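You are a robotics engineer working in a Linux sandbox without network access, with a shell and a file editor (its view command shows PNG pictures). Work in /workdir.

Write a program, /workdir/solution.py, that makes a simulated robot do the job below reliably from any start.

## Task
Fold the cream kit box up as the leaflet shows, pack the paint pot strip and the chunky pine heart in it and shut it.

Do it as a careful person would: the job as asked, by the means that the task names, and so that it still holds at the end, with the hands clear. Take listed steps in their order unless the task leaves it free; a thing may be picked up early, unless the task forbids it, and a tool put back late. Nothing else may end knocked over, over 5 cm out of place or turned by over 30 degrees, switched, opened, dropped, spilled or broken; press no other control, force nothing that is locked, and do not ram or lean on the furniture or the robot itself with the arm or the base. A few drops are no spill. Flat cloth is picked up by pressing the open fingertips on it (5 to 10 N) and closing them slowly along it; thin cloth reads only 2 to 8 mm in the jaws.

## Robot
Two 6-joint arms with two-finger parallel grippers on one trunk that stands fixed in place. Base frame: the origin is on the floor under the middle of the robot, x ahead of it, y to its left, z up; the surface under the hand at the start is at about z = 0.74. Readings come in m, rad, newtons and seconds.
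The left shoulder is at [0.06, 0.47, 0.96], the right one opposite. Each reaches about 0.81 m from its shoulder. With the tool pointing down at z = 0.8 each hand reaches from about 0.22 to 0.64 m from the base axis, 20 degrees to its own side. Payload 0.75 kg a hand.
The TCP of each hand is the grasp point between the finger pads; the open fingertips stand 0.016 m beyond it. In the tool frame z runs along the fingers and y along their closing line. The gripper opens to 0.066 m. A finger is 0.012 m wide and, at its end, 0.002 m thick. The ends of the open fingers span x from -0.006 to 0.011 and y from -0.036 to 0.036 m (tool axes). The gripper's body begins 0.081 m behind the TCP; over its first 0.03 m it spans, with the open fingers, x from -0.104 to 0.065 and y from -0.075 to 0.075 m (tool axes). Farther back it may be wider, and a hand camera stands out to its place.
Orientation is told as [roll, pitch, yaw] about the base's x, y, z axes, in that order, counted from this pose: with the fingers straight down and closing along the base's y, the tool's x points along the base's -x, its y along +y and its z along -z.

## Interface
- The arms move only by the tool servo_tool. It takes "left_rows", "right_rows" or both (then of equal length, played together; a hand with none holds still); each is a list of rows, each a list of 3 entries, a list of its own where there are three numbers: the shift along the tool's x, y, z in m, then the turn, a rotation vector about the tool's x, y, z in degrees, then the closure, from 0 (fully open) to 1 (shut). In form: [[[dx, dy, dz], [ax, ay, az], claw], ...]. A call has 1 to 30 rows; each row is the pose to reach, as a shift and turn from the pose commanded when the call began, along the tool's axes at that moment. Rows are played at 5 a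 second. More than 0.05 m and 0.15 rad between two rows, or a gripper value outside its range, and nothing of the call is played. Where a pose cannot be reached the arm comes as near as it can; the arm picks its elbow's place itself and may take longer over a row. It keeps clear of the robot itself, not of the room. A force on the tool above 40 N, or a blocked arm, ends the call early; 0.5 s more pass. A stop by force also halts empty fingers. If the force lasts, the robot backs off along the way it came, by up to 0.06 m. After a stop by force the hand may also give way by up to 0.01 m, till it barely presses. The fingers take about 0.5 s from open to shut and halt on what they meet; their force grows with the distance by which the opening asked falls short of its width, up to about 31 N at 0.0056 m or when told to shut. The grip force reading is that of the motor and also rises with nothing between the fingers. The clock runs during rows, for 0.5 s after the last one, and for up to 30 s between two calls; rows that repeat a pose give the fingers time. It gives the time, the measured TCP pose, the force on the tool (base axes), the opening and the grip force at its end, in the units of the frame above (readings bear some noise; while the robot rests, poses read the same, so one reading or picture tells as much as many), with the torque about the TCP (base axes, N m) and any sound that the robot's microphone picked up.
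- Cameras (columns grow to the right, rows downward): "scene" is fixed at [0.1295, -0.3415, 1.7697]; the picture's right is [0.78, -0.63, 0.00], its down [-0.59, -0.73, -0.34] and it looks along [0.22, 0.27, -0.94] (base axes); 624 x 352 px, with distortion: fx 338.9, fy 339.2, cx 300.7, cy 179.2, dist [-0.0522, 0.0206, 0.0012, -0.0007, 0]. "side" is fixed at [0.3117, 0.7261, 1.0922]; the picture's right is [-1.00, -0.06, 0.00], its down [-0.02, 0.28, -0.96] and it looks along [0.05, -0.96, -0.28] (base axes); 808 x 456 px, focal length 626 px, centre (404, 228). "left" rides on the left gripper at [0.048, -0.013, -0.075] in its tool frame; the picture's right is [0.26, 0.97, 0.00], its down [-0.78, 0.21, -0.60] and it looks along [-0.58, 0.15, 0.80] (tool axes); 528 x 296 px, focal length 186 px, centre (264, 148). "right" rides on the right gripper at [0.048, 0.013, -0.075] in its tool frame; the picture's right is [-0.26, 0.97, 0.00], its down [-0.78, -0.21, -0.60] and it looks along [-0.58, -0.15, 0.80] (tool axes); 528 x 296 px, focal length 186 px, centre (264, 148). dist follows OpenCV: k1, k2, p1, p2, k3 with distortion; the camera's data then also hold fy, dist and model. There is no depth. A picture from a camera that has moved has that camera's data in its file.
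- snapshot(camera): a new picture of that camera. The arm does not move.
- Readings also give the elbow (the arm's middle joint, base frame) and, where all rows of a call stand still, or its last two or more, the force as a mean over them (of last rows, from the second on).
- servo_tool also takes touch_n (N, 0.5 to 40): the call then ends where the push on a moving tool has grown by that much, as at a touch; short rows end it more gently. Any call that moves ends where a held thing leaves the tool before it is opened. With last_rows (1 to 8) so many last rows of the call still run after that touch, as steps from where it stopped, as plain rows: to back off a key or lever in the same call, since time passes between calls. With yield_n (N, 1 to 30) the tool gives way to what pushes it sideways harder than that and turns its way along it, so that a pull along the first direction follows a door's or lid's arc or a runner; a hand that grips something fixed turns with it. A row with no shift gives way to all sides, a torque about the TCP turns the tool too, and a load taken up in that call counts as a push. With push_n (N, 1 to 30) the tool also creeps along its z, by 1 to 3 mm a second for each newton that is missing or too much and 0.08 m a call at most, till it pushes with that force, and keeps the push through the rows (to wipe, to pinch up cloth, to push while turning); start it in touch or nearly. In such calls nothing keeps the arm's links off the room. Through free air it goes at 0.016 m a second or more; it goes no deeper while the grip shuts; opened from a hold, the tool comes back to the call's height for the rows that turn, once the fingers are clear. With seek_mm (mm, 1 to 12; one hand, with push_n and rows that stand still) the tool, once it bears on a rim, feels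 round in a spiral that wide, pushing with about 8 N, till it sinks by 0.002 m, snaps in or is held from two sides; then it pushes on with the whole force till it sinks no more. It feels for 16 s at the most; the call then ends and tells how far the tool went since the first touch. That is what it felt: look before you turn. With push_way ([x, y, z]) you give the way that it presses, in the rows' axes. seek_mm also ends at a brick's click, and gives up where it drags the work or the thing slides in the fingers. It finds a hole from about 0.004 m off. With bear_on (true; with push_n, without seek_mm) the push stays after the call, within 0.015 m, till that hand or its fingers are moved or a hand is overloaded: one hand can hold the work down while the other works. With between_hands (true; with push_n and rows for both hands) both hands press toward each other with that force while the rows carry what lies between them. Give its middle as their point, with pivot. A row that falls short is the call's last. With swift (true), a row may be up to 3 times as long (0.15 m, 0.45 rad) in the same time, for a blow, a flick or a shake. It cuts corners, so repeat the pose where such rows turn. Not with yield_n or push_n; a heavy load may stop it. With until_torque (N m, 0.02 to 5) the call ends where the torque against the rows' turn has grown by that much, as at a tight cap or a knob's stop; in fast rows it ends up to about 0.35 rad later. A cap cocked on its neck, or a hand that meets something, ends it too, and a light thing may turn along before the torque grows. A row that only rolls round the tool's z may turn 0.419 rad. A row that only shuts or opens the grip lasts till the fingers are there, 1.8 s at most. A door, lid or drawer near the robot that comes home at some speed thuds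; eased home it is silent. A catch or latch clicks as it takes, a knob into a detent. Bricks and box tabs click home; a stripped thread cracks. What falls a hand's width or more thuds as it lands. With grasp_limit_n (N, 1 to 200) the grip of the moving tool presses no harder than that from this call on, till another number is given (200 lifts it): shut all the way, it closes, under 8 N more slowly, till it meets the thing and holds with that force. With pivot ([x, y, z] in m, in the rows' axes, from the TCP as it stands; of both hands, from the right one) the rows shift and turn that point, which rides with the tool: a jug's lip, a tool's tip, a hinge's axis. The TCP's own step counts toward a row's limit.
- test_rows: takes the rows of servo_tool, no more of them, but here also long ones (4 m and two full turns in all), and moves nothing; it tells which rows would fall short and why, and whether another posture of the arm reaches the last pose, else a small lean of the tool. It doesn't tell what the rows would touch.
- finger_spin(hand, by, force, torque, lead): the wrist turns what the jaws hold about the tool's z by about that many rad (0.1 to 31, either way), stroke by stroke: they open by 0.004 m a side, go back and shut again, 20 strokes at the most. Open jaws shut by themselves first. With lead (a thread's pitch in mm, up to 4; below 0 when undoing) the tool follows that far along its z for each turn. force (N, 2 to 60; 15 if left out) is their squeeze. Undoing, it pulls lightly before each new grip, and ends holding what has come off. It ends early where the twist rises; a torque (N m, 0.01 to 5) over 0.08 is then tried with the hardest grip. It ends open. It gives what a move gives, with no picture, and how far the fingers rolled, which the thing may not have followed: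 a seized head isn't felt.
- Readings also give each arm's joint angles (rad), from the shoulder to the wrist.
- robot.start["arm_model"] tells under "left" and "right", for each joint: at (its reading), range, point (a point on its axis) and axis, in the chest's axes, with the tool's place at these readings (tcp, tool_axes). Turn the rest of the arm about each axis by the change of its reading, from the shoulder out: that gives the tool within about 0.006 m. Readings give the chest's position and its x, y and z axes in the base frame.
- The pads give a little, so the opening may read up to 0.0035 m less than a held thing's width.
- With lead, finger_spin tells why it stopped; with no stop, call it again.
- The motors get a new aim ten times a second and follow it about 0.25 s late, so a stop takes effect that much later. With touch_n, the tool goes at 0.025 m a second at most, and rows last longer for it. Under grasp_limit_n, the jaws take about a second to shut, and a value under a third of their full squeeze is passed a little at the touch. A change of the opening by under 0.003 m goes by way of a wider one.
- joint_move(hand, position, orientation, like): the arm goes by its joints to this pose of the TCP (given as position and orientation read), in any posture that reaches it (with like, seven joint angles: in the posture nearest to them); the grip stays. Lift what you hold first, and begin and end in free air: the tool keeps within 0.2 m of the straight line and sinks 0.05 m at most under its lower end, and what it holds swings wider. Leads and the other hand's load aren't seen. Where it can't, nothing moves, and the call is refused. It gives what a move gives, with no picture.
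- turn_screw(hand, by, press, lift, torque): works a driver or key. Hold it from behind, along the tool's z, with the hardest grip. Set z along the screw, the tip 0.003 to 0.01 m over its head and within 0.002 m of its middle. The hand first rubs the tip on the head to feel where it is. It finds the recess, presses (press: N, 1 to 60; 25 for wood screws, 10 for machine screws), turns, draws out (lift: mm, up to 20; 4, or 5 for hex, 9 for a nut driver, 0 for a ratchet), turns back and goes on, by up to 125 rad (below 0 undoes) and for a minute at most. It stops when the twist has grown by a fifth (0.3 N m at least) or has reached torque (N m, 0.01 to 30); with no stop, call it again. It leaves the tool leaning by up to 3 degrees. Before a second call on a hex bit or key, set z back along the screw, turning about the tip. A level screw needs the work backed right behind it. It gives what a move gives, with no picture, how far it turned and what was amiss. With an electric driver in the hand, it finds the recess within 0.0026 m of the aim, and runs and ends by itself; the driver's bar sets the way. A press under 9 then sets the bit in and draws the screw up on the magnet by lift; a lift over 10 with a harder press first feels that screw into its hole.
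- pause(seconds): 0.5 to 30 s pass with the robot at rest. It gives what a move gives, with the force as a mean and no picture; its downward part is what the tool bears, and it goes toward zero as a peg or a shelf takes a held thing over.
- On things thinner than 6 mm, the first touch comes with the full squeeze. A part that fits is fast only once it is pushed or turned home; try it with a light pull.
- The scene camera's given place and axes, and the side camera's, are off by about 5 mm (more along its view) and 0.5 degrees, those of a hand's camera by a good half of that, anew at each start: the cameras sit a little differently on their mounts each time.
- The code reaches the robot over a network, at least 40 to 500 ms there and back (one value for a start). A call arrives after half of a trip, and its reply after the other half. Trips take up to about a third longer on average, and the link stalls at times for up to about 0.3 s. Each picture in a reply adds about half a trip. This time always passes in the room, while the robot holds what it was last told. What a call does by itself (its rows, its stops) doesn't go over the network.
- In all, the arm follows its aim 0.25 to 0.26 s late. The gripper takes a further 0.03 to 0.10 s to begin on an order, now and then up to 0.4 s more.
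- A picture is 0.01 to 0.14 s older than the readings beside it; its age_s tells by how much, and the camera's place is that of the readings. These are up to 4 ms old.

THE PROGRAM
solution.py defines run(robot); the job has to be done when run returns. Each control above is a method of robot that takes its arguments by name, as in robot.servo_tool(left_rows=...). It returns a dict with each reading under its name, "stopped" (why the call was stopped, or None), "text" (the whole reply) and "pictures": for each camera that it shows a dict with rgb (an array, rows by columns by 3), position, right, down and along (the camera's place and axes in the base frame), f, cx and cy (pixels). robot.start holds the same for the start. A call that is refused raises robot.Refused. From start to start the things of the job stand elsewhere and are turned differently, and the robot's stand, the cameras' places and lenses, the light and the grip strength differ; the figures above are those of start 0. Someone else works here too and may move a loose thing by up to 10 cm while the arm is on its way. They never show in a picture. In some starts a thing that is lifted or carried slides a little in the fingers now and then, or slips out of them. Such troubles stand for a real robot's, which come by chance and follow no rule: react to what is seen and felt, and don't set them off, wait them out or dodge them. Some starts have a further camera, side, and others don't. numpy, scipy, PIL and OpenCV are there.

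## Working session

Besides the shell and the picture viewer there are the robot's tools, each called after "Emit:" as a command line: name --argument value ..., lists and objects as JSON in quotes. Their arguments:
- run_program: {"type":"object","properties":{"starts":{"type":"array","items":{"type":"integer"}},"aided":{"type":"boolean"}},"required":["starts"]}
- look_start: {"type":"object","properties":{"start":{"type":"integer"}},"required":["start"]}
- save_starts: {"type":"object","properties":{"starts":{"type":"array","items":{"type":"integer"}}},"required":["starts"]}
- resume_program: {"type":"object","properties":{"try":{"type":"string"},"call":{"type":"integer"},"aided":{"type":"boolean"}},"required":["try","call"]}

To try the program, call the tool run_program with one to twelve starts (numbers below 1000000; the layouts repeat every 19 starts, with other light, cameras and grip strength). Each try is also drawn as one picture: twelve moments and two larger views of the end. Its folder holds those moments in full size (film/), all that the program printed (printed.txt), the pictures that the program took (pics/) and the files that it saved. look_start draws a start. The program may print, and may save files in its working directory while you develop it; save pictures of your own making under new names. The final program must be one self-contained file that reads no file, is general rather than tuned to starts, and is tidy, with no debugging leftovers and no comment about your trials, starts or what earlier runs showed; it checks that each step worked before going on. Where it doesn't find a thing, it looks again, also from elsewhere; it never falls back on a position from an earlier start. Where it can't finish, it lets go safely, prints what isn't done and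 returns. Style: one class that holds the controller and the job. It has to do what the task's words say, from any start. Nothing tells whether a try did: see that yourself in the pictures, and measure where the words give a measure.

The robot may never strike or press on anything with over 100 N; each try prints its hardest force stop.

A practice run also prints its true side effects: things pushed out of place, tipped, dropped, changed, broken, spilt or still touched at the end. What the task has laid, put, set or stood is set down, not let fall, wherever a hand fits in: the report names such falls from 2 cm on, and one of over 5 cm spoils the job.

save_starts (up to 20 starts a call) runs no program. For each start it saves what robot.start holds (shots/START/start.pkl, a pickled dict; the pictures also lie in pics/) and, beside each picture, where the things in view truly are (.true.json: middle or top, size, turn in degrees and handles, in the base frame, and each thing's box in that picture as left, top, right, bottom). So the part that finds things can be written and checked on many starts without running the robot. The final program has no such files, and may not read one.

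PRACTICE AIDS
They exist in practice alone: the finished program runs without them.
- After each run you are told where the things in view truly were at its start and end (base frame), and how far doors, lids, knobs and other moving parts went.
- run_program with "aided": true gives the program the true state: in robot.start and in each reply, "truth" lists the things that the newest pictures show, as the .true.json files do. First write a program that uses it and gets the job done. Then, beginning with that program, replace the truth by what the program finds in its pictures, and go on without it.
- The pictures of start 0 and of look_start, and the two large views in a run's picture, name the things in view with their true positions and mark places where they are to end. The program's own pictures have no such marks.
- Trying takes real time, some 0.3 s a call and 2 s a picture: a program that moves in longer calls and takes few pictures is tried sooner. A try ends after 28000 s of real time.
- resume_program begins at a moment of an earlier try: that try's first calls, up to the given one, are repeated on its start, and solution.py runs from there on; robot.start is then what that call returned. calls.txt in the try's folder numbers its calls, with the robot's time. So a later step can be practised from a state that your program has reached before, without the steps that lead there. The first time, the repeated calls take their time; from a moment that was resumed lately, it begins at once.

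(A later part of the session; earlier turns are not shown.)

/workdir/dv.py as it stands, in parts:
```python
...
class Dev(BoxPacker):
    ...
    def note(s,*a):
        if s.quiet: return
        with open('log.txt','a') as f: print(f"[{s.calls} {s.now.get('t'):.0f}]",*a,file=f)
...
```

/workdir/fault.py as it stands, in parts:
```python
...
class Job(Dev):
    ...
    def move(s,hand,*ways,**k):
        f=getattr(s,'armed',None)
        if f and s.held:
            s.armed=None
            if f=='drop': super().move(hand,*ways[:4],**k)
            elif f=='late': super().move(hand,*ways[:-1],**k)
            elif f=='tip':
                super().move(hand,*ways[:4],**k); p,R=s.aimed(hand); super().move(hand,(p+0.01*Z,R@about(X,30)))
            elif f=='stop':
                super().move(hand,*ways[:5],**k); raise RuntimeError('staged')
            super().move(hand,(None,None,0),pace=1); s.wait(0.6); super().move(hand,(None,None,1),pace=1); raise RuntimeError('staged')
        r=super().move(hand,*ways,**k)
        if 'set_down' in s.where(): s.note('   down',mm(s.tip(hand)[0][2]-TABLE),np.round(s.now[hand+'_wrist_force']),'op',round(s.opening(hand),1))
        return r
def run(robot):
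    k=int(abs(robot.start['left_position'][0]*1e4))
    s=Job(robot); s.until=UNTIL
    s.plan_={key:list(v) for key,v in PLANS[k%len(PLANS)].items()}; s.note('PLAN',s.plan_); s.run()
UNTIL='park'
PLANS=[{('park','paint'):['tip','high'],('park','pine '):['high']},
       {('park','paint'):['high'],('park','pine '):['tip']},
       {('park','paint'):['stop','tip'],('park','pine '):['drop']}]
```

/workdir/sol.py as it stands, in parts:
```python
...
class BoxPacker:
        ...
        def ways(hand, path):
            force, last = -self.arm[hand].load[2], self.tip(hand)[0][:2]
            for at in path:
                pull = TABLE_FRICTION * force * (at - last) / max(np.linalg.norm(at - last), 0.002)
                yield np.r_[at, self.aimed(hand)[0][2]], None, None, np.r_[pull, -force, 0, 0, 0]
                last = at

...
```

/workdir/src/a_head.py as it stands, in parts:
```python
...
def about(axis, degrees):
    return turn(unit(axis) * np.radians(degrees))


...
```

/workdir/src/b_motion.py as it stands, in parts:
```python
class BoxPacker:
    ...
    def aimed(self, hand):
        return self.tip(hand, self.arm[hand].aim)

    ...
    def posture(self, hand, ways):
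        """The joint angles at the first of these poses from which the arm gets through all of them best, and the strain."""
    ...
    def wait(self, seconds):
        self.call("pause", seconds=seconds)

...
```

Emit:
run_program --starts '[313,300,302,305,307,310]' --aided true

```text
start 313: the program ran to its end; ended at 146 s after 81 calls; force stops 0; side effects: none; picture: runs/115_start313/film.png
truly, at the start (base frame, m): cream kit box middle [0.316, -0.032, 0.741], turned 169.0 degrees; paint pot strip middle [0.411, 0.261, 0.752], turned -72.0 degrees; cream kit box inside top [0.316, -0.034, 0.742], turned 169.0 degrees; chunky pine heart middle [0.313, 0.252, 0.75], turned 165.0 degrees; cream kit box left side middle [0.417, -0.051, 0.741], turned to -0.0 degrees (shut 90.0, open 0.0); cream kit box front wall middle [0.336, 0.073, 0.741], turned to -0.0 degrees (shut 90.0, open 0.0); cream kit box back wall middle [0.296, -0.137, 0.741], turned to -0.0 degrees (shut 90.0, open 0.0); cream kit box left front ear middle [0.437, 0.054, 0.741], turned to -0.0 degrees (shut 90.0, open 0.0); cream kit box left back ear middle [0.397, -0.156, 0.741], turned to 0.0 degrees (shut 90.0, open 0.0); cream kit box inner wall middle [0.347, 0.13, 0.741], turned to 0.0 degrees (shut 90.0, open 0.0); cream kit box right side middle [0.215, -0.013, 0.741], turned to -0.0 degrees (shut 90.0, open 0.0); cream kit box wall top middle [0.341, 0.102, 0.741], turned to -0.0 degrees (shut 90.0, open 0.0); blue sock middle [0.549, 0.345, 0.744], its own corners (two of the hem, then the upper outer ends) [[0.408, 0.382, 0.745], [0.541, 0.279, 0.745], [0.701, 0.352, 0.746], [0.674, 0.402, 0.747]], the middle of its top edge [0.521, 0.35, 0.741],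 100% lying open; cream kit box right front ear middle [0.235, 0.092, 0.741], turned to -0.0 degrees (shut 90.0, open 0.0); cream kit box right back ear middle [0.196, -0.118, 0.741], turned to 0.0 degrees (shut 90.0, open 0.0); cream kit box lid middle [0.277, -0.238, 0.741], turned to 0.0 degrees (shut 90.0, open 0.0)
truly, at the end (base frame, m): cream kit box middle [0.316, -0.032, 0.741], turned 169.0 degrees; paint pot strip middle [0.383, 0.3, 0.752], turned -91.0 degrees; cream kit box inside top [0.316, -0.034, 0.742], turned 169.0 degrees; chunky pine heart middle [0.308, 0.28, 0.75], turned 141.0 degrees; cream kit box inner wall middle [0.347, 0.13, 0.741], turned to 0.0 degrees (shut 90.0, open 0.0); cream kit box wall top middle [0.341, 0.102, 0.741], turned to -0.0 degrees (shut 90.0, open 0.0); cream kit box right front ear middle [0.235, 0.092, 0.741], turned to -0.0 degrees (shut 90.0, open 0.0); cream kit box front wall middle [0.336, 0.073, 0.741], turned to -0.0 degrees (shut 90.0, open 0.0); cream kit box lid flap middle [0.259, -0.334, 0.741], turned to 0.0 degrees (shut 90.0, open 0.0); blue sock middle [0.549, 0.345, 0.744], its own corners (two of the hem, then the upper outer ends) [[0.408, 0.382, 0.745], [0.541, 0.279, 0.745], [0.701, 0.352, 0.746], [0.674, 0.402, 0.747]], the middle of its top edge [0.521, 0.35, 0.741], 100% lying open; cream kit box left lid wing middle [0.368, -0.259, 0.741], turned to 0.0 degrees (shut 90.0, open 0.0); cream kit box lid middle [0.277, -0.238, 0.741], turned to 0.0 degrees (shut 90.0, open 0.0); cream kit box left front ear middle [0.437, 0.054, 0.741], turned to -0.0 degrees (shut 90.0, open 0.0); blue sock middle [0.549, 0.44, 0.744], its own corners (two of the hem, then the upper outer ends) [[0.408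, 0.477, 0.745], [0.541, 0.374, 0.745], [0.701, 0.447, 0.746], [0.674, 0.497, 0.747]], the middle of its top edge [0.521, 0.445, 0.741], 100% lying open; cream kit box right lid wing middle [0.186, -0.224, 0.741], turned to 0.0 degrees (shut 90.0, open 0.0); cream kit box right side middle [0.215, -0.013, 0.741], turned to -0.0 degrees (shut 90.0, open 0.0)
truly, parts that move: cream kit box left side turns from 90 (shut) to 0 (open) degrees: -0 at the start, -0 to -0 on the way, -0 at the end; cream kit box front wall turns from 90 (shut) to 0 (open) degrees: -0 at the start, -0 to -0 on the way, -0 at the end; cream kit box back wall turns from 90 (shut) to 0 (open) degrees: -0 at the start, -0 to -0 on the way, -0 at the end; cream kit box left front ear turns from 90 (shut) to 0 (open) degrees: -0 at the start, -0 to -0 on the way, -0 at the end; cream kit box left back ear turns from 90 (shut) to 0 (open) degrees: 0 at the start, 0 to 0 on the way, 0 at the end; cream kit box inner wall turns from 90 (shut) to 0 (open) degrees: 0 at the start, 0 to 0 on the way, 0 at the end; cream kit box right side turns from 90 (shut) to 0 (open) degrees: -0 at the start, -0 to -0 on the way, -0 at the end; cream kit box wall top turns from 90 (shut) to 0 (open) degrees: -0 at the start, -0 to -0 on the way, -0 at the end

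start 300: the program ran to its end; ended at 193 s after 107 calls; force stops 0; side effects: none; picture: runs/115_start300/film.png
truly, at the start (base frame, m): cream kit box middle [0.281, -0.241, 0.741], turned -171.0 degrees; paint pot strip middle [0.313, 0.148, 0.752], turned 0.0 degrees; cream kit box inside top [0.282, -0.242, 0.742], turned -171.0 degrees; chunky pine heart middle [0.329, 0.07, 0.75], turned -41.0 degrees; cream kit box inner wall middle [0.256, -0.078, 0.741], turned to -0.0 degrees (shut 90.0, open 0.0); cream kit box wall top middle [0.26, -0.107, 0.741], turned to -0.0 degrees (shut 90.0, open 0.0); cream kit box front wall middle [0.265, -0.135, 0.741], turned to -0.0 degrees (shut 90.0, open 0.0); cream kit box left front ear middle [0.366, -0.119, 0.741], turned to -0.0 degrees (shut 90.0, open 0.0); cream kit box left side middle [0.383, -0.225, 0.741], turned to -0.0 degrees (shut 90.0, open 0.0); cream kit box right side middle [0.18, -0.257, 0.741], turned to -0.0 degrees (shut 90.0, open 0.0); cream kit box back wall middle [0.298, -0.347, 0.741], turned to -0.0 degrees (shut 90.0, open 0.0); cream kit box left back ear middle [0.399, -0.33, 0.741], turned to 0.0 degrees (shut 90.0, open 0.0); cream kit box right back ear middle [0.197, -0.362, 0.741], turned to 0.0 degrees (shut 90.0, open 0.0); kit box leaflet middle [0.62, -0.227, 0.873], turned -89.0 degrees; cream kit box lid middle [0.314, -0.448, 0.741], turned to 0.0 degrees (shut 90.0, open 0.0); cream kit box left lid wing middle [0.406, -0.437, 0.741], turned to 0.0 degrees (shut 90.0, open 0.0)
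truly, at the end (base frame, m): cream kit box middle [0.281, -0.241, 0.741], turned -171.0 degrees; paint pot strip middle [0.287, 0.317, 0.752], turned 89.0 degrees; cream kit box inside top [0.282, -0.242, 0.742], turned -171.0 degrees; chunky pine heart middle [0.367, 0.325, 0.75], turned 91.0 degrees; blue sock middle [0.549, 0.34, 0.744], its own corners (two of the hem, then the upper outer ends) [[0.408, 0.377, 0.745], [0.541, 0.274, 0.745], [0.701, 0.347, 0.746], [0.674, 0.397, 0.747]], the middle of its top edge [0.521, 0.345, 0.741], 100% lying open; blue sock middle [0.549, 0.245, 0.744], its own corners (two of the hem, then the upper outer ends) [[0.408, 0.282, 0.745], [0.541, 0.179, 0.745], [0.701, 0.252, 0.746], [0.674, 0.302, 0.747]], the middle of its top edge [0.521, 0.25, 0.741], 100% lying open; cream kit box lid middle [0.314, -0.448, 0.741], turned to 0.0 degrees (shut 90.0, open 0.0); cream kit box back wall middle [0.298, -0.347, 0.741], turned to -0.0 degrees (shut 90.0, open 0.0); cream kit box right lid wing middle [0.223, -0.466, 0.741], turned to 0.0 degrees (shut 90.0, open 0.0); cream kit box right back ear middle [0.197, -0.362, 0.741], turned to 0.0 degrees (shut 90.0, open 0.0); cream kit box left lid wing middle [0.406, -0.437, 0.741], turned to 0.0 degrees (shut 90.0, open 0.0); cream kit box left back ear middle [0.399, -0.33, 0.741], turned to 0.0 degrees (shut 90.0, open 0.0); cream kit box lid flap middle [0.33, -0.545, 0.741], turned to 0.0 degrees (shut 90.0, open 0.0); cream kit box right side middle [0.18, -0.257, 0.741], turned to -0.0 degrees (shut 90.0, open 0.0); cream kit box left side middle [0.383, -0.225, 0.741], turned to -0.0 degrees (shut 90.0, open 0.0); cream kit box front wall middle [0.265, -0.135, 0.741], turned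 to -0.0 degrees (shut 90.0, open 0.0)
truly, parts that move: cream kit box inner wall turns from 90 (shut) to 0 (open) degrees: -0 at the start, -0 to -0 on the way, -0 at the end; cream kit box wall top turns from 90 (shut) to 0 (open) degrees: -0 at the start, -0 to -0 on the way, -0 at the end; cream kit box front wall turns from 90 (shut) to 0 (open) degrees: -0 at the start, -0 to -0 on the way, -0 at the end; cream kit box left front ear turns from 90 (shut) to 0 (open) degrees: -0 at the start, -0 to -0 on the way, -0 at the end; cream kit box left side turns from 90 (shut) to 0 (open) degrees: -0 at the start, -0 to -0 on the way, -0 at the end; cream kit box right side turns from 90 (shut) to 0 (open) degrees: -0 at the start, -0 to -0 on the way, -0 at the end; cream kit box back wall turns from 90 (shut) to 0 (open) degrees: -0 at the start, -0 to -0 on the way, -0 at the end; cream kit box left back ear turns from 90 (shut) to 0 (open) degrees: 0 at the start, 0 to 0 on the way, 0 at the end

start 302: the program ran to its end; ended at 205 s after 107 calls; force stops 0; side effects: none; picture: runs/115_start302/film.png
truly, at the start (base frame, m): cream kit box middle [0.37, -0.332, 0.741], turned -166.0 degrees; paint pot strip middle [0.339, 0.101, 0.752], turned -161.0 degrees; cream kit box inside top [0.37, -0.334, 0.742], turned -166.0 degrees; chunky pine heart middle [0.369, 0.026, 0.75], turned 178.0 degrees; cream kit box inner wall middle [0.331, -0.172, 0.741], turned to -0.0 degrees (shut 90.0, open 0.0); cream kit box wall top middle [0.337, -0.2, 0.741], turned to -0.0 degrees (shut 90.0, open 0.0); cream kit box back wall middle [0.395, -0.436, 0.741], turned to -0.0 degrees (shut 90.0, open 0.0); cream kit box front wall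 middle [0.344, -0.228, 0.741], turned to -0.0 degrees (shut 90.0, open 0.0); cream kit box right front ear middle [0.245, -0.253, 0.741], turned to -0.0 degrees (shut 90.0, open 0.0); cream kit box right side middle [0.27, -0.357, 0.741], turned to -0.0 degrees (shut 90.0, open 0.0); cream kit box right back ear middle [0.295, -0.46, 0.741], turned to 0.0 degrees (shut 90.0, open 0.0); cream kit box left side middle [0.469, -0.308, 0.741], turned to -0.0 degrees (shut 90.0, open 0.0); cream kit box left back ear middle [0.494, -0.411, 0.741], turned to 0.0 degrees (shut 90.0, open 0.0); cream kit box left front ear middle [0.444, -0.204, 0.741], turned to -0.0 degrees (shut 90.0, open 0.0); cream kit box lid middle [0.419, -0.536, 0.741], turned to 0.0 degrees (shut 90.0, open 0.0); cream kit box right lid wing middle [0.33, -0.561, 0.741], turned to 0.0 degrees (shut 90.0, open 0.0)
truly, at the end (base frame, m): cream kit box middle [0.37, -0.332, 0.741], turned -166.0 degrees; paint pot strip middle [0.289, 0.32, 0.752], turned -90.0 degrees; cream kit box inside top [0.37, -0.334, 0.742], turned -166.0 degrees; chunky pine heart middle [0.363, 0.314, 0.75], turned -86.0 degrees; cream kit box right back ear middle [0.295, -0.46, 0.741], turned to 0.0 degrees (shut 90.0, open 0.0); cream kit box right side middle [0.27, -0.357, 0.741], turned to -0.0 degrees (shut 90.0, open 0.0); cream kit box back wall middle [0.395, -0.436, 0.741], turned to -0.0 degrees (shut 90.0, open 0.0); blue sock middle [0.599, 0.29, 0.744], its own corners (two of the hem, then the upper outer ends) [[0.458, 0.327, 0.745], [0.591, 0.224, 0.745], [0.751, 0.297, 0.746], [0.724, 0.347, 0.747]], the middle of its top edge [0.571, 0.295, 0.741], 100% lying open; cream kit box right lid wing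 middle [0.33, -0.561, 0.741], turned to 0.0 degrees (shut 90.0, open 0.0); cream kit box right front ear middle [0.245, -0.253, 0.741], turned to -0.0 degrees (shut 90.0, open 0.0); cream kit box lid middle [0.419, -0.536, 0.741], turned to 0.0 degrees (shut 90.0, open 0.0); blue sock middle [0.599, 0.195, 0.744], its own corners (two of the hem, then the upper outer ends) [[0.458, 0.232, 0.745], [0.591, 0.129, 0.745], [0.751, 0.202, 0.746], [0.724, 0.252, 0.747]], the middle of its top edge [0.571, 0.2, 0.741], 100% lying open; cream kit box front wall middle [0.344, -0.228, 0.741], turned to -0.0 degrees (shut 90.0, open 0.0); cream kit box left back ear middle [0.494, -0.411, 0.741], turned to 0.0 degrees (shut 90.0, open 0.0); cream kit box left side middle [0.469, -0.308, 0.741], turned to -0.0 degrees (shut 90.0, open 0.0); cream kit box wall top middle [0.337, -0.2, 0.741], turned to -0.0 degrees (shut 90.0, open 0.0)
truly, parts that move: cream kit box inner wall turns from 90 (shut) to 0 (open) degrees: -0 at the start, -0 to -0 on the way, -0 at the end; cream kit box wall top turns from 90 (shut) to 0 (open) degrees: -0 at the start, -0 to -0 on the way, -0 at the end; cream kit box back wall turns from 90 (shut) to 0 (open) degrees: -0 at the start, -0 to -0 on the way, -0 at the end; cream kit box front wall turns from 90 (shut) to 0 (open) degrees: -0 at the start, -0 to -0 on the way, -0 at the end; cream kit box right front ear turns from 90 (shut) to 0 (open) degrees: -0 at the start, -0 to -0 on the way, -0 at the end; cream kit box right side turns from 90 (shut) to 0 (open) degrees: -0 at the start, -0 to -0 on the way, -0 at the end; cream kit box right back ear turns from 90 (shut) to 0 (open) degrees: 0 at the start, 0 to 0 on the way, 0 at the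 end; cream kit box left side turns from 90 (shut) to 0 (open) degrees: -0 at the start, -0 to -0 on the way, -0 at the end

start 305: the program ran to its end; ended at 277 s after 157 calls; force stops 0; side effects: none; picture: runs/115_start305/film.png
truly, at the start (base frame, m): cream kit box middle [0.461, -0.173, 0.741], turned 147.0 degrees; paint pot strip middle [0.435, 0.224, 0.752], turned -66.0 degrees; cream kit box inside top [0.46, -0.175, 0.742], turned 147.0 degrees; chunky pine heart middle [0.452, 0.081, 0.75], turned -28.0 degrees; cream kit box right front ear middle [0.433, -0.028, 0.741], turned to -0.0 degrees (shut 90.0, open 0.0); cream kit box right back ear middle [0.318, -0.207, 0.741], turned to 0.0 degrees (shut 90.0, open 0.0); cream kit box right side middle [0.375, -0.118, 0.741], turned to -0.0 degrees (shut 90.0, open 0.0); cream kit box right lid wing middle [0.268, -0.302, 0.741], turned to 0.0 degrees (shut 90.0, open 0.0); cream kit box back wall middle [0.403, -0.263, 0.741], turned to -0.0 degrees (shut 90.0, open 0.0); cream kit box inner wall middle [0.551, -0.035, 0.741], turned to -0.0 degrees (shut 90.0, open 0.0); cream kit box wall top middle [0.535, -0.059, 0.741], turned to -0.0 degrees (shut 90.0, open 0.0); cream kit box front wall middle [0.519, -0.083, 0.741], turned to -0.0 degrees (shut 90.0, open 0.0); cream kit box lid middle [0.348, -0.35, 0.741], turned to 0.0 degrees (shut 90.0, open 0.0); cream kit box left back ear middle [0.49, -0.318, 0.741], turned to 0.0 degrees (shut 90.0, open 0.0); cream kit box left side middle [0.547, -0.229, 0.741], turned to -0.0 degrees (shut 90.0, open 0.0); cream kit box lid flap middle [0.295, -0.432, 0.741], turned to 0.0 degrees (shut 90.0, open 0.0)
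truly, at the end (base frame, m): cream kit box middle [0.461, -0.173, 0.741], turned 147.0 degrees; paint pot strip middle [0.282, 0.317, 0.752], turned -87.0 degrees; cream kit box inside top [0.46, -0.175, 0.742], turned 147.0 degrees; chunky pine heart middle [0.364, 0.327, 0.75], turned 90.0 degrees; cream kit box lid flap middle [0.295, -0.432, 0.741], turned to 0.0 degrees (shut 90.0, open 0.0); cream kit box lid middle [0.348, -0.35, 0.741], turned to 0.0 degrees (shut 90.0, open 0.0); cream kit box right lid wing middle [0.268, -0.302, 0.741], turned to 0.0 degrees (shut 90.0, open 0.0); cream kit box left lid wing middle [0.424, -0.403, 0.741], turned to 0.0 degrees (shut 90.0, open 0.0); cream kit box back wall middle [0.403, -0.263, 0.741], turned to -0.0 degrees (shut 90.0, open 0.0); cream kit box right back ear middle [0.318, -0.207, 0.741], turned to 0.0 degrees (shut 90.0, open 0.0); blue sock middle [0.649, 0.39, 0.744], its own corners (two of the hem, then the upper outer ends) [[0.508, 0.427, 0.745], [0.641, 0.324, 0.745], [0.801, 0.397, 0.746], [0.774, 0.447, 0.747]], the middle of its top edge [0.621, 0.395, 0.741], 100% lying open; blue sock middle [0.649, 0.295, 0.744], its own corners (two of the hem, then the upper outer ends) [[0.508, 0.332, 0.745], [0.641, 0.229, 0.745], [0.801, 0.302, 0.746], [0.774, 0.352, 0.747]], the middle of its top edge [0.621, 0.3, 0.741], 100% lying open; cream kit box left back ear middle [0.49, -0.318, 0.741], turned to 0.0 degrees (shut 90.0, open 0.0); cream kit box right side middle [0.375, -0.118, 0.741], turned to -0.0 degrees (shut 90.0, open 0.0); cream kit box left side middle [0.547, -0.229, 0.741], turned to -0.0 degrees (shut 90.0, open 0.0); cream kit box right front ear middle [0.433, -0.028, 0.741],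 turned to -0.0 degrees (shut 90.0, open 0.0)
truly, parts that move: cream kit box right front ear turns from 90 (shut) to 0 (open) degrees: -0 at the start, -0 to -0 on the way, -0 at the end; cream kit box right back ear turns from 90 (shut) to 0 (open) degrees: 0 at the start, 0 to 0 on the way, 0 at the end; cream kit box right side turns from 90 (shut) to 0 (open) degrees: -0 at the start, -0 to -0 on the way, -0 at the end; cream kit box right lid wing turns from 90 (shut) to 0 (open) degrees: 0 at the start, 0 to 0 on the way, 0 at the end; cream kit box back wall turns from 90 (shut) to 0 (open) degrees: -0 at the start, -0 to -0 on the way, -0 at the end; cream kit box inner wall turns from 90 (shut) to 0 (open) degrees: -0 at the start, -0 to -0 on the way, -0 at the end; cream kit box wall top turns from 90 (shut) to 0 (open) degrees: -0 at the start, -0 to -0 on the way, -0 at the end; cream kit box front wall turns from 90 (shut) to 0 (open) degrees: -0 at the start, -0 to -0 on the way, -0 at the end

start 307: the program ran to its end; ended at 219 s after 129 calls; force stops 0; side effects: none; picture: runs/115_start307/film.png
truly, at the start (base frame, m): cream kit box middle [0.311, -0.225, 0.741], turned 156.0 degrees; paint pot strip middle [0.315, 0.099, 0.752], turned -149.0 degrees; cream kit box inside top [0.31, -0.227, 0.742], turned 156.0 degrees; chunky pine heart middle [0.576, -0.069, 0.75], turned -84.0 degrees; cream kit box inner wall middle [0.377, -0.075, 0.741], turned to -0.0 degrees (shut 90.0, open 0.0); cream kit box wall top middle [0.366, -0.101, 0.741], turned to -0.0 degrees (shut 90.0, open 0.0); cream kit box right front ear middle [0.26, -0.086, 0.741], turned to -0.0 degrees (shut 90.0, open 0.0); cream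 kit box left back ear middle [0.361, -0.364, 0.741], turned to 0.0 degrees (shut 90.0, open 0.0); cream kit box front wall middle [0.354, -0.127, 0.741], turned to -0.0 degrees (shut 90.0, open 0.0); kit box leaflet middle [0.643, -0.439, 0.873], turned -72.0 degrees; cream kit box left side middle [0.404, -0.267, 0.741], turned to -0.0 degrees (shut 90.0, open 0.0); cream kit box left lid wing middle [0.309, -0.458, 0.741], turned to 0.0 degrees (shut 90.0, open 0.0); cream kit box back wall middle [0.267, -0.323, 0.741], turned to -0.0 degrees (shut 90.0, open 0.0); cream kit box left front ear middle [0.448, -0.169, 0.741], turned to -0.0 degrees (shut 90.0, open 0.0); blue sock middle [0.549, 0.145, 0.744], its own corners (two of the hem, then the upper outer ends) [[0.408, 0.182, 0.745], [0.541, 0.079, 0.745], [0.701, 0.152, 0.746], [0.674, 0.202, 0.747]], the middle of its top edge [0.521, 0.15, 0.741], 100% lying open; cream kit box lid middle [0.226, -0.417, 0.741], turned to 0.0 degrees (shut 90.0, open 0.0)
truly, at the end (base frame, m): cream kit box middle [0.311, -0.225, 0.741], turned 156.0 degrees; paint pot strip middle [0.304, 0.281, 0.752], turned 90.0 degrees; cream kit box inside top [0.31, -0.227, 0.742], turned 156.0 degrees; chunky pine heart middle [0.388, 0.294, 0.75], turned 89.0 degrees; blue sock middle [0.549, 0.24, 0.744], its own corners (two of the hem, then the upper outer ends) [[0.409, 0.277, 0.744], [0.541, 0.174, 0.745], [0.701, 0.247, 0.745], [0.674, 0.297, 0.747]], the middle of its top edge [0.521, 0.245, 0.741], 100% lying open; cream kit box left lid wing middle [0.309, -0.458, 0.741], turned to 0.0 degrees (shut 90.0, open 0.0); cream kit box lid middle [0.226, -0.417, 0.741], turned to 0.0 degrees (shut 90.0, open 0.0); cream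 kit box left back ear middle [0.361, -0.364, 0.741], turned to 0.0 degrees (shut 90.0, open 0.0); cream kit box back wall middle [0.267, -0.323, 0.741], turned to -0.0 degrees (shut 90.0, open 0.0); blue sock middle [0.549, 0.145, 0.744], its own corners (two of the hem, then the upper outer ends) [[0.408, 0.182, 0.745], [0.541, 0.079, 0.745], [0.701, 0.152, 0.746], [0.674, 0.202, 0.747]], the middle of its top edge [0.521, 0.15, 0.741], 100% lying open; cream kit box lid flap middle [0.186, -0.507, 0.741], turned to 0.0 degrees (shut 90.0, open 0.0); cream kit box right lid wing middle [0.14, -0.383, 0.741], turned to 0.0 degrees (shut 90.0, open 0.0); cream kit box right back ear middle [0.174, -0.281, 0.741], turned to 0.0 degrees (shut 90.0, open 0.0); cream kit box left side middle [0.404, -0.267, 0.741], turned to -0.0 degrees (shut 90.0, open 0.0); cream kit box right side middle [0.217, -0.184, 0.741], turned to -0.0 degrees (shut 90.0, open 0.0); cream kit box left front ear middle [0.448, -0.169, 0.741], turned to -0.0 degrees (shut 90.0, open 0.0)
truly, parts that move: cream kit box inner wall turns from 90 (shut) to 0 (open) degrees: -0 at the start, -0 to -0 on the way, -0 at the end; cream kit box wall top turns from 90 (shut) to 0 (open) degrees: -0 at the start, -0 to -0 on the way, -0 at the end; cream kit box right front ear turns from 90 (shut) to 0 (open) degrees: -0 at the start, -0 to -0 on the way, -0 at the end; cream kit box left back ear turns from 90 (shut) to 0 (open) degrees: 0 at the start, 0 to 0 on the way, 0 at the end; cream kit box front wall turns from 90 (shut) to 0 (open) degrees: -0 at the start, -0 to -0 on the way, -0 at the end; cream kit box left side turns from 90 (shut) to 0 (open) degrees: -0 at the start, -0 to -0 on the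 way, -0 at the end; cream kit box left lid wing turns from 90 (shut) to 0 (open) degrees: 0 at the start, 0 to 0 on the way, 0 at the end; cream kit box back wall turns from 90 (shut) to 0 (open) degrees: -0 at the start, -0 to -0 on the way, -0 at the end

start 310: the program ran to its end; ended at 191 s after 120 calls; force stops 0; side effects: none; picture: runs/115_start310/film.png
truly, at the start (base frame, m): cream kit box middle [0.414, -0.297, 0.741], turned 161.0 degrees; paint pot strip middle [0.465, 0.059, 0.752], turned -176.0 degrees; cream kit box inside top [0.414, -0.298, 0.742], turned 161.0 degrees; chunky pine heart middle [0.332, 0.068, 0.75], turned 47.0 degrees; cream kit box right side middle [0.317, -0.264, 0.741], turned to -0.0 degrees (shut 90.0, open 0.0); cream kit box right front ear middle [0.351, -0.163, 0.741], turned to -0.0 degrees (shut 90.0, open 0.0); cream kit box front wall middle [0.448, -0.195, 0.741], turned to -0.0 degrees (shut 90.0, open 0.0); cream kit box wall top middle [0.457, -0.167, 0.741], turned to -0.0 degrees (shut 90.0, open 0.0); cream kit box inner wall middle [0.466, -0.14, 0.741], turned to -0.0 degrees (shut 90.0, open 0.0); cream kit box right back ear middle [0.283, -0.365, 0.741], turned to 0.0 degrees (shut 90.0, open 0.0); cream kit box back wall middle [0.38, -0.398, 0.741], turned to -0.0 degrees (shut 90.0, open 0.0); cream kit box left side middle [0.511, -0.329, 0.741], turned to -0.0 degrees (shut 90.0, open 0.0); cream kit box left front ear middle [0.545, -0.228, 0.741], turned to -0.0 degrees (shut 90.0, open 0.0); cream kit box left back ear middle [0.477, -0.43, 0.741], turned to 0.0 degrees (shut 90.0, open 0.0); cream kit box right lid wing middle [0.258, -0.469, 0.741], turned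 to 0.0 degrees (shut 90.0, open 0.0); cream kit box lid middle [0.347, -0.495, 0.741], turned to 0.0 degrees (shut 90.0, open 0.0)
truly, at the end (base frame, m): cream kit box middle [0.414, -0.297, 0.741], turned 161.0 degrees; paint pot strip middle [0.372, 0.323, 0.752], turned -92.0 degrees; cream kit box inside top [0.414, -0.298, 0.742], turned 161.0 degrees; chunky pine heart middle [0.295, 0.325, 0.75], turned 90.0 degrees; cream kit box right back ear middle [0.283, -0.365, 0.741], turned to 0.0 degrees (shut 90.0, open 0.0); cream kit box right lid wing middle [0.258, -0.469, 0.741], turned to 0.0 degrees (shut 90.0, open 0.0); cream kit box back wall middle [0.38, -0.398, 0.741], turned to -0.0 degrees (shut 90.0, open 0.0); blue sock middle [0.599, 0.29, 0.744], its own corners (two of the hem, then the upper outer ends) [[0.458, 0.327, 0.745], [0.591, 0.224, 0.745], [0.751, 0.297, 0.746], [0.724, 0.347, 0.747]], the middle of its top edge [0.571, 0.295, 0.741], 100% lying open; cream kit box lid middle [0.347, -0.495, 0.741], turned to 0.0 degrees (shut 90.0, open 0.0); cream kit box right side middle [0.317, -0.264, 0.741], turned to -0.0 degrees (shut 90.0, open 0.0); blue sock middle [0.599, 0.195, 0.744], its own corners (two of the hem, then the upper outer ends) [[0.458, 0.232, 0.745], [0.591, 0.129, 0.745], [0.751, 0.202, 0.746], [0.724, 0.252, 0.747]], the middle of its top edge [0.571, 0.2, 0.741], 100% lying open; cream kit box left back ear middle [0.477, -0.43, 0.741], turned to 0.0 degrees (shut 90.0, open 0.0); cream kit box left lid wing middle [0.434, -0.528, 0.741], turned to 0.0 degrees (shut 90.0, open 0.0); cream kit box lid flap middle [0.316, -0.588, 0.741], turned to 0.0 degrees (shut 90.0, open 0.0); cream kit box left side middle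 [0.511, -0.329, 0.741], turned to -0.0 degrees (shut 90.0, open 0.0); cream kit box right front ear middle [0.351, -0.163, 0.741], turned to -0.0 degrees (shut 90.0, open 0.0)
truly, parts that move: cream kit box right side turns from 90 (shut) to 0 (open) degrees: -0 at the start, -0 to -0 on the way, -0 at the end; cream kit box right front ear turns from 90 (shut) to 0 (open) degrees: -0 at the start, -0 to -0 on the way, -0 at the end; cream kit box front wall turns from 90 (shut) to 0 (open) degrees: -0 at the start, -0 to -0 on the way, -0 at the end; cream kit box wall top turns from 90 (shut) to 0 (open) degrees: -0 at the start, -0 to -0 on the way, -0 at the end; cream kit box inner wall turns from 90 (shut) to 0 (open) degrees: -0 at the start, -0 to -0 on the way, -0 at the end; cream kit box right back ear turns from 90 (shut) to 0 (open) degrees: 0 at the start, 0 to 0 on the way, 0 at the end; cream kit box back wall turns from 90 (shut) to 0 (open) degrees: -0 at the start, -0 to -0 on the way, -0 at the end; cream kit box left side turns from 90 (shut) to 0 (open) degrees: -0 at the start, -0 to -0 on the way, -0 at the end
```

```bash
cd /workdir && for d in runs/115_*; do echo "#### $d"; grep -v "spy\| cal \|^\[[0-9 ]*\]   [lr] \[\|close\|STEP\|DONE learn" $d/log.txt | sed 's/array(//g; s/np.float64//g' | awk '/down/{printf "%s/%s ", $4, $0~/op/?substr($0,index($0,"]")+1+index(substr($0,index($0,"]")+1),"["),14):""; next}{print}' | cut -c1-260; done 2>&1 | head -120
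```

```text
#### runs/115_start300
[0 0] PLAN {('park', 'paint'): ['high'], ('park', 'pine '): ['tip']}
[43 75] carry paint left tilt 0 head 270 to [290. 320. 746.] cpu 7
[50 94] bring high op 19.4
23.7/ 1. -1.  1.] o 20.8/ 2. -0.  2.] o 18.2/-0.  0.  1.] o 16.3/-2.  2. 12.] o [57 106] carried [([287., 317., 752.]), 89.0, 0)] shape h 24 set()
[65 118] carry pine  left tilt 0 head 314 to [370. 320. 746.] cpu 9
[72 136] bring tip op 48.5
[81 150] carried [([347., 155., 750.]), -2.0, 0)] shape h 20 {'pine heart'}
[87 160] carry pine  left tilt 0 head 314 to [370. 320. 746.] cpu 10
[94 176] bring None op 48.7
23.8/0. 0. 2.] op 4 21.2/-0.  0.  1.] o 18.6/ 1. -1.  2.] o 15.9/1. 1. 1.] op 4 13.0/ 0. -0.  1.] o 9.4/ 1. -0.  1.] o 6.2/ 0. -0.  1.] o [104 190] carried [([367., 325., 750.]), 91.0, 0)] shape h 20 set()
[106 192] == DONE park  box=281,-241,189 cpu 11
#### runs/115_start302
[0 0] PLAN {('park', 'paint'): ['high'], ('park', 'pine '): ['tip']}
[43 84] carry paint left tilt 0 head 90 to [290. 320. 746.] cpu 7
[50 102] bring high op 20.0
24.3/-1.  0.  2.] o 21.5/0. 0. 1.] op 2 18.9/ 0. -1.  3.] o 15.3/0. 1. 2.] op 2 14.9/-3.  3. 18.] o [58 116] carried [([289., 320., 752.]), -90.0, 0)] shape h 24 set()
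[66 130] carry pine  left tilt 0 head 314 to [370. 320. 746.] cpu 9
[72 141] bring tip op 48.6
[81 155] carried [([367., 129., 750.]), 140.0, 0)] shape h 20 {'pine heart'}
[87 166] carry pine  left tilt 0 head 134 to [370. 320. 746.] cpu 10
[94 185] bring None op 48.6
22.8/ 0. -0.  2.] o 19.2/0. 0. 1.] op 4 16.7/ 1. -0.  2.] o 14.1/1. 1. 2.] op 4 10.4/-0. -0.  1.] o 8.1/ 1. -0.  2.] o 4.3/-0.  1.  2.] o [104 201] carried [([363., 314., 750.]), -86.0, 0)] shape h 20 set()
[106 203] == DONE park  box=370,-332,194 cpu 11
#### runs/115_start305
[0 0] PLAN {('park', 'paint'): ['stop', 'tip'], ('park', 'pine '): ['drop']}
[43 79] carry paint left tilt 0 head 90 to [290. 320. 746.] cpu 7
[49 92] bring stop op 22.1
22.5/ 1. -1.  1.] o 19.1/1. 0. 1.] op 2 15.2/ 1. -0.  1.] o 12.5/ 1. -1.  1.] o 9.8/ 1. -0.  1.] o 6.4/-1. -0.  3.] o 6.3/-2.  0.  9.] o [62 109] carried [([434., 225., 752.]), -65.0, 0)] shape h 24 set()
[68 121] carry paint left tilt 0 head 270 to [290. 320. 746.] cpu 9
[74 134] bring tip op 21.7
22.5/-0.  1.  2.] o 18.6/-0.  1.  1.] o 15.4/-1.  0.  1.] o 11.6/-1.  1.  1.] o 9.2/-1.  2.  1.] o 5.9/-0.  0.  1.] o 5.6/-3.  2.  6.] o [87 150] carried [([432., 227., 752.]), -64.0, 0)] shape h 24 set()
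[93 162] carry paint left tilt 0 head 270 to [290. 320. 746.] cpu 11
[99 175] bring None op 22.1
23.9/ 1. -1.  2.] o 21.4/ 1. -1.  2.] o 18.3/ 0. -1.  1.] o 15.5/0. 0. 2.] op 2 12.6/0. 0. 1.] op 2 9.4/1. 0. 2.] op 2 6.3/ 1. -0.  2.] o [109 190] carried [([282., 317., 752.]), -87.0, 0)] shape h 24 set()
[117 205] carry pine  left tilt 0 head 314 to [370. 320. 746.] cpu 12
[123 218] bring drop op 48.3
[131 230] carried [([423., 172., 750.]), 5.0, 0)] shape h 20 {'pine heart'}
[137 241] carry pine  left tilt 0 head 314 to [370. 320. 746.] cpu 14
[144 258] bring None op 48.8
23.9/0. 0. 1.] op 4 20.1/-1.  0.  2.] o 17.6/ 0. -0.  2.] o 16.0/ 0. -0.  1.] o 13.3/1. 0. 1.] op 4 9.5/1. 0. 3.] op 4 6.6/ 0. -0.  2.] o [154 274] carried [([364., 327., 750.]), 90.0, 0)] shape h 20 set()
[156 276] == DONE park  box=461,-173,147 cpu 15
#### runs/115_start307
[0 0] PLAN {('park', 'paint'): ['tip', 'high'], ('park', 'pine '): ['high']}
[44 78] carry paint left tilt 8 head 90 to [290.  281.  746.7] cpu 7
[50 89] bring tip op 21.1
[59 102] carried [([305., 170., 752.]), 164.0, 0)] shape h 24 {'paint pot strip'}
[65 111] carry paint left tilt -8 head 90 to [310.  279.  746.7] cpu 8
[71 121] bring high op 20.3
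24.2/0. 0. 1.] op 2 21.0/ 2. -0.  2.] o 17.5/-0.  0.  2.] o 16.7/-2.  2. 11.] o [78 133] carried [([304., 281., 752.]), 90.0, 0)] shape h 24 set()
[87 149] carry pine  right tilt -24 head 226 to [290.  163.1 748. ] cpu 10
[93 158] bring high op 48.5
25.1/-5. -9.  2.] o 22.9/-3. -6.  2.] o 19.9/-3. -5.  1.] o 19.8/-2. -7.  3.] o 19.7/-3. -8.  6.] o 19.7/-3. -9.  6.] o 19.7/-3. -5.  8.] o [103 174] carried [([279., 169., 750.]), -44.0, 0)] shape h 20 set()
[110 188] carry pine  left tilt 0 head 46 to [390. 300. 746.] cpu 12
[116 200] bring None op 48.7
23.9/ 0. -1.  2.] o 20.7/ 1. -1.  2.] o 17.5/-0.  0.  2.] o 14.3/-0. -0.  2.] o 11.2/1. 0. 2.] op 4 8.4/0. 0. 1.] op 4 4.8/ 1. -1.  2.] o [126 215] carried [([388., 294., 750.]), 89.0, 0)] shape h 20 set()
[128 218] == DONE park  box=311,-225,156 cpu 13
#### runs/115_start310
[0 0] PLAN {('park', 'paint'): ['high'], ('park', 'pine '): ['tip']}
[43 70] carry pine  left tilt 0 head 314 to [290. 320. 746.] cpu 7
[49 81] bring tip op 48.9
[58 92] carried [([315., 151., 750.]), 60.0, 0)] shape h 20 {'pine heart'}
[64 101] carry pine  left tilt 0 head 134 to [290. 320. 746.] cpu 8
[68 108] carried [([363., 106., 750.]), 64.0, 0)] shape h 20 {'pine heart'}
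[76 122] carry pine  left tilt 0 head 314 to [290. 320. 746.] cpu 10
[82 132] bring None op 48.9
23.3/-0.  0.  1.] o 20.7/2. 0. 3.] op 4 17.5/ 0. -1.  2.] o 15.4/ 0. -1.  2.] o 12.7/ 1. -0.  2.] o 10.0/ 1. -1.  2.] o 6.1/-0.  1.  1.] o [92 145] carried [([295., 325., 750.]), 90.0, 0)] shape h 20 set()
[100 156] carry paint left tilt 0 head 90 to [370. 320. 746.] cpu 12
[107 174] bring high op 23.2
23.6/2. 0. 0.] op 2 21.9/ 0. -1.  1.] o 18.2/ 0. -1.  2.] o 14.9/-0.  0.  2.] o 11.7/ 0. -1.  1.] o 9.9/-2.  2.  5.] o 9.7/-4.  3. 16.] o [117 188] carried [([372., 323., 752.]), -92.0, 0)] shape h 24 set()
[119 190] == DONE park  box=414,-297,161 cpu 13
#### runs/115_start313
[0 0] PLAN {('park', 'paint'): ['stop', 'tip'], ('park', 'pine '): ['drop']}
[43 81] carry paint left tilt 0 head 270 to [290. 360. 746.] cpu 7
[49 95] bring stop op 22.2
[50 98] REPLY stopped in row 8 (left hand) the held thing left the tool; the commanded pose is now the measured o park>carry>bring:999
[50 98] TROUBLE the arm was stopped: stopped in row 8 (left hand): the held thing left the tool; the comma park>carry>bring:999
[54 103] carried [([383., 300., 752.]), -91.0, 0)] shape h 24 {'paint pot strip'}
[64 120] carry pine  left tilt 0 head 314 to [290. 320. 746.] cpu 9
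[70 130] bring drop op 48.5
[78 142] carried [([308., 280., 750.]), 141.0, 0)] shape h 20 {'paint pot strip', 'pine heart'}
[80 145] == DONE park  box=316,-32,169 cpu 10
```

```bash
cd /workdir && python3 - <<'E'
t=open('fault.py').read()
t=t.replace("""                super().move(hand,*ways[:4],**k); p,R=s.aimed(hand); super().move(hand,(p+0.01*Z,R@about(X,30)))
""","""                super().move(hand,*ways[:3],**k); p,R=s.aimed(hand); p[2]=TABLE+0.05
                Rt=min((R@about(X,a) for a in (62,-62)),key=lambda Q:s.posture(hand,[(p,Q)])[1]); super().move(hand,(p,R),(p,Rt))
                super().move(hand,(None,None,0),pace=1); s.wait(0.6); super().move(hand,(p+0.04*Z,),(None,R,1),pace=1); raise RuntimeError('staged')
""")
t=t[:t.index('def run(robot)')]+'''def run(robot):
    b=[t for t in robot.start['truth'] if t['name']=='cream kit box'][0]
    s=Job(robot); k=min(PLANS,key=lambda k:abs(k-1000*b['centre'][0]))
    s.plan_={key:list(v) for key,v in PLANS[k].items()}; s.note('PLAN',s.plan_); s.run()
PLANS={316:{},
       281:{('park','paint'):['tip'],('pack','pine '):['high']},
       370:{('park','paint'):['tip'],('pack','pine '):['late']},
       461:{('pack','paint'):['tip'],('pack','pine '):['drop']},
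       311:{('pack','paint'):['late'],('pack','pine '):['stop']},
       414:{('pack','paint'):['high'],('pack','pine '):['tip']},
       297:{('pack','paint'):['drop','stop'],('pack','pine '):[]}}
'''
open('fault.py','w').write(t)
E
cp fault.py solution.py; python3 -c "import fault"
```

```text
(no output)
```

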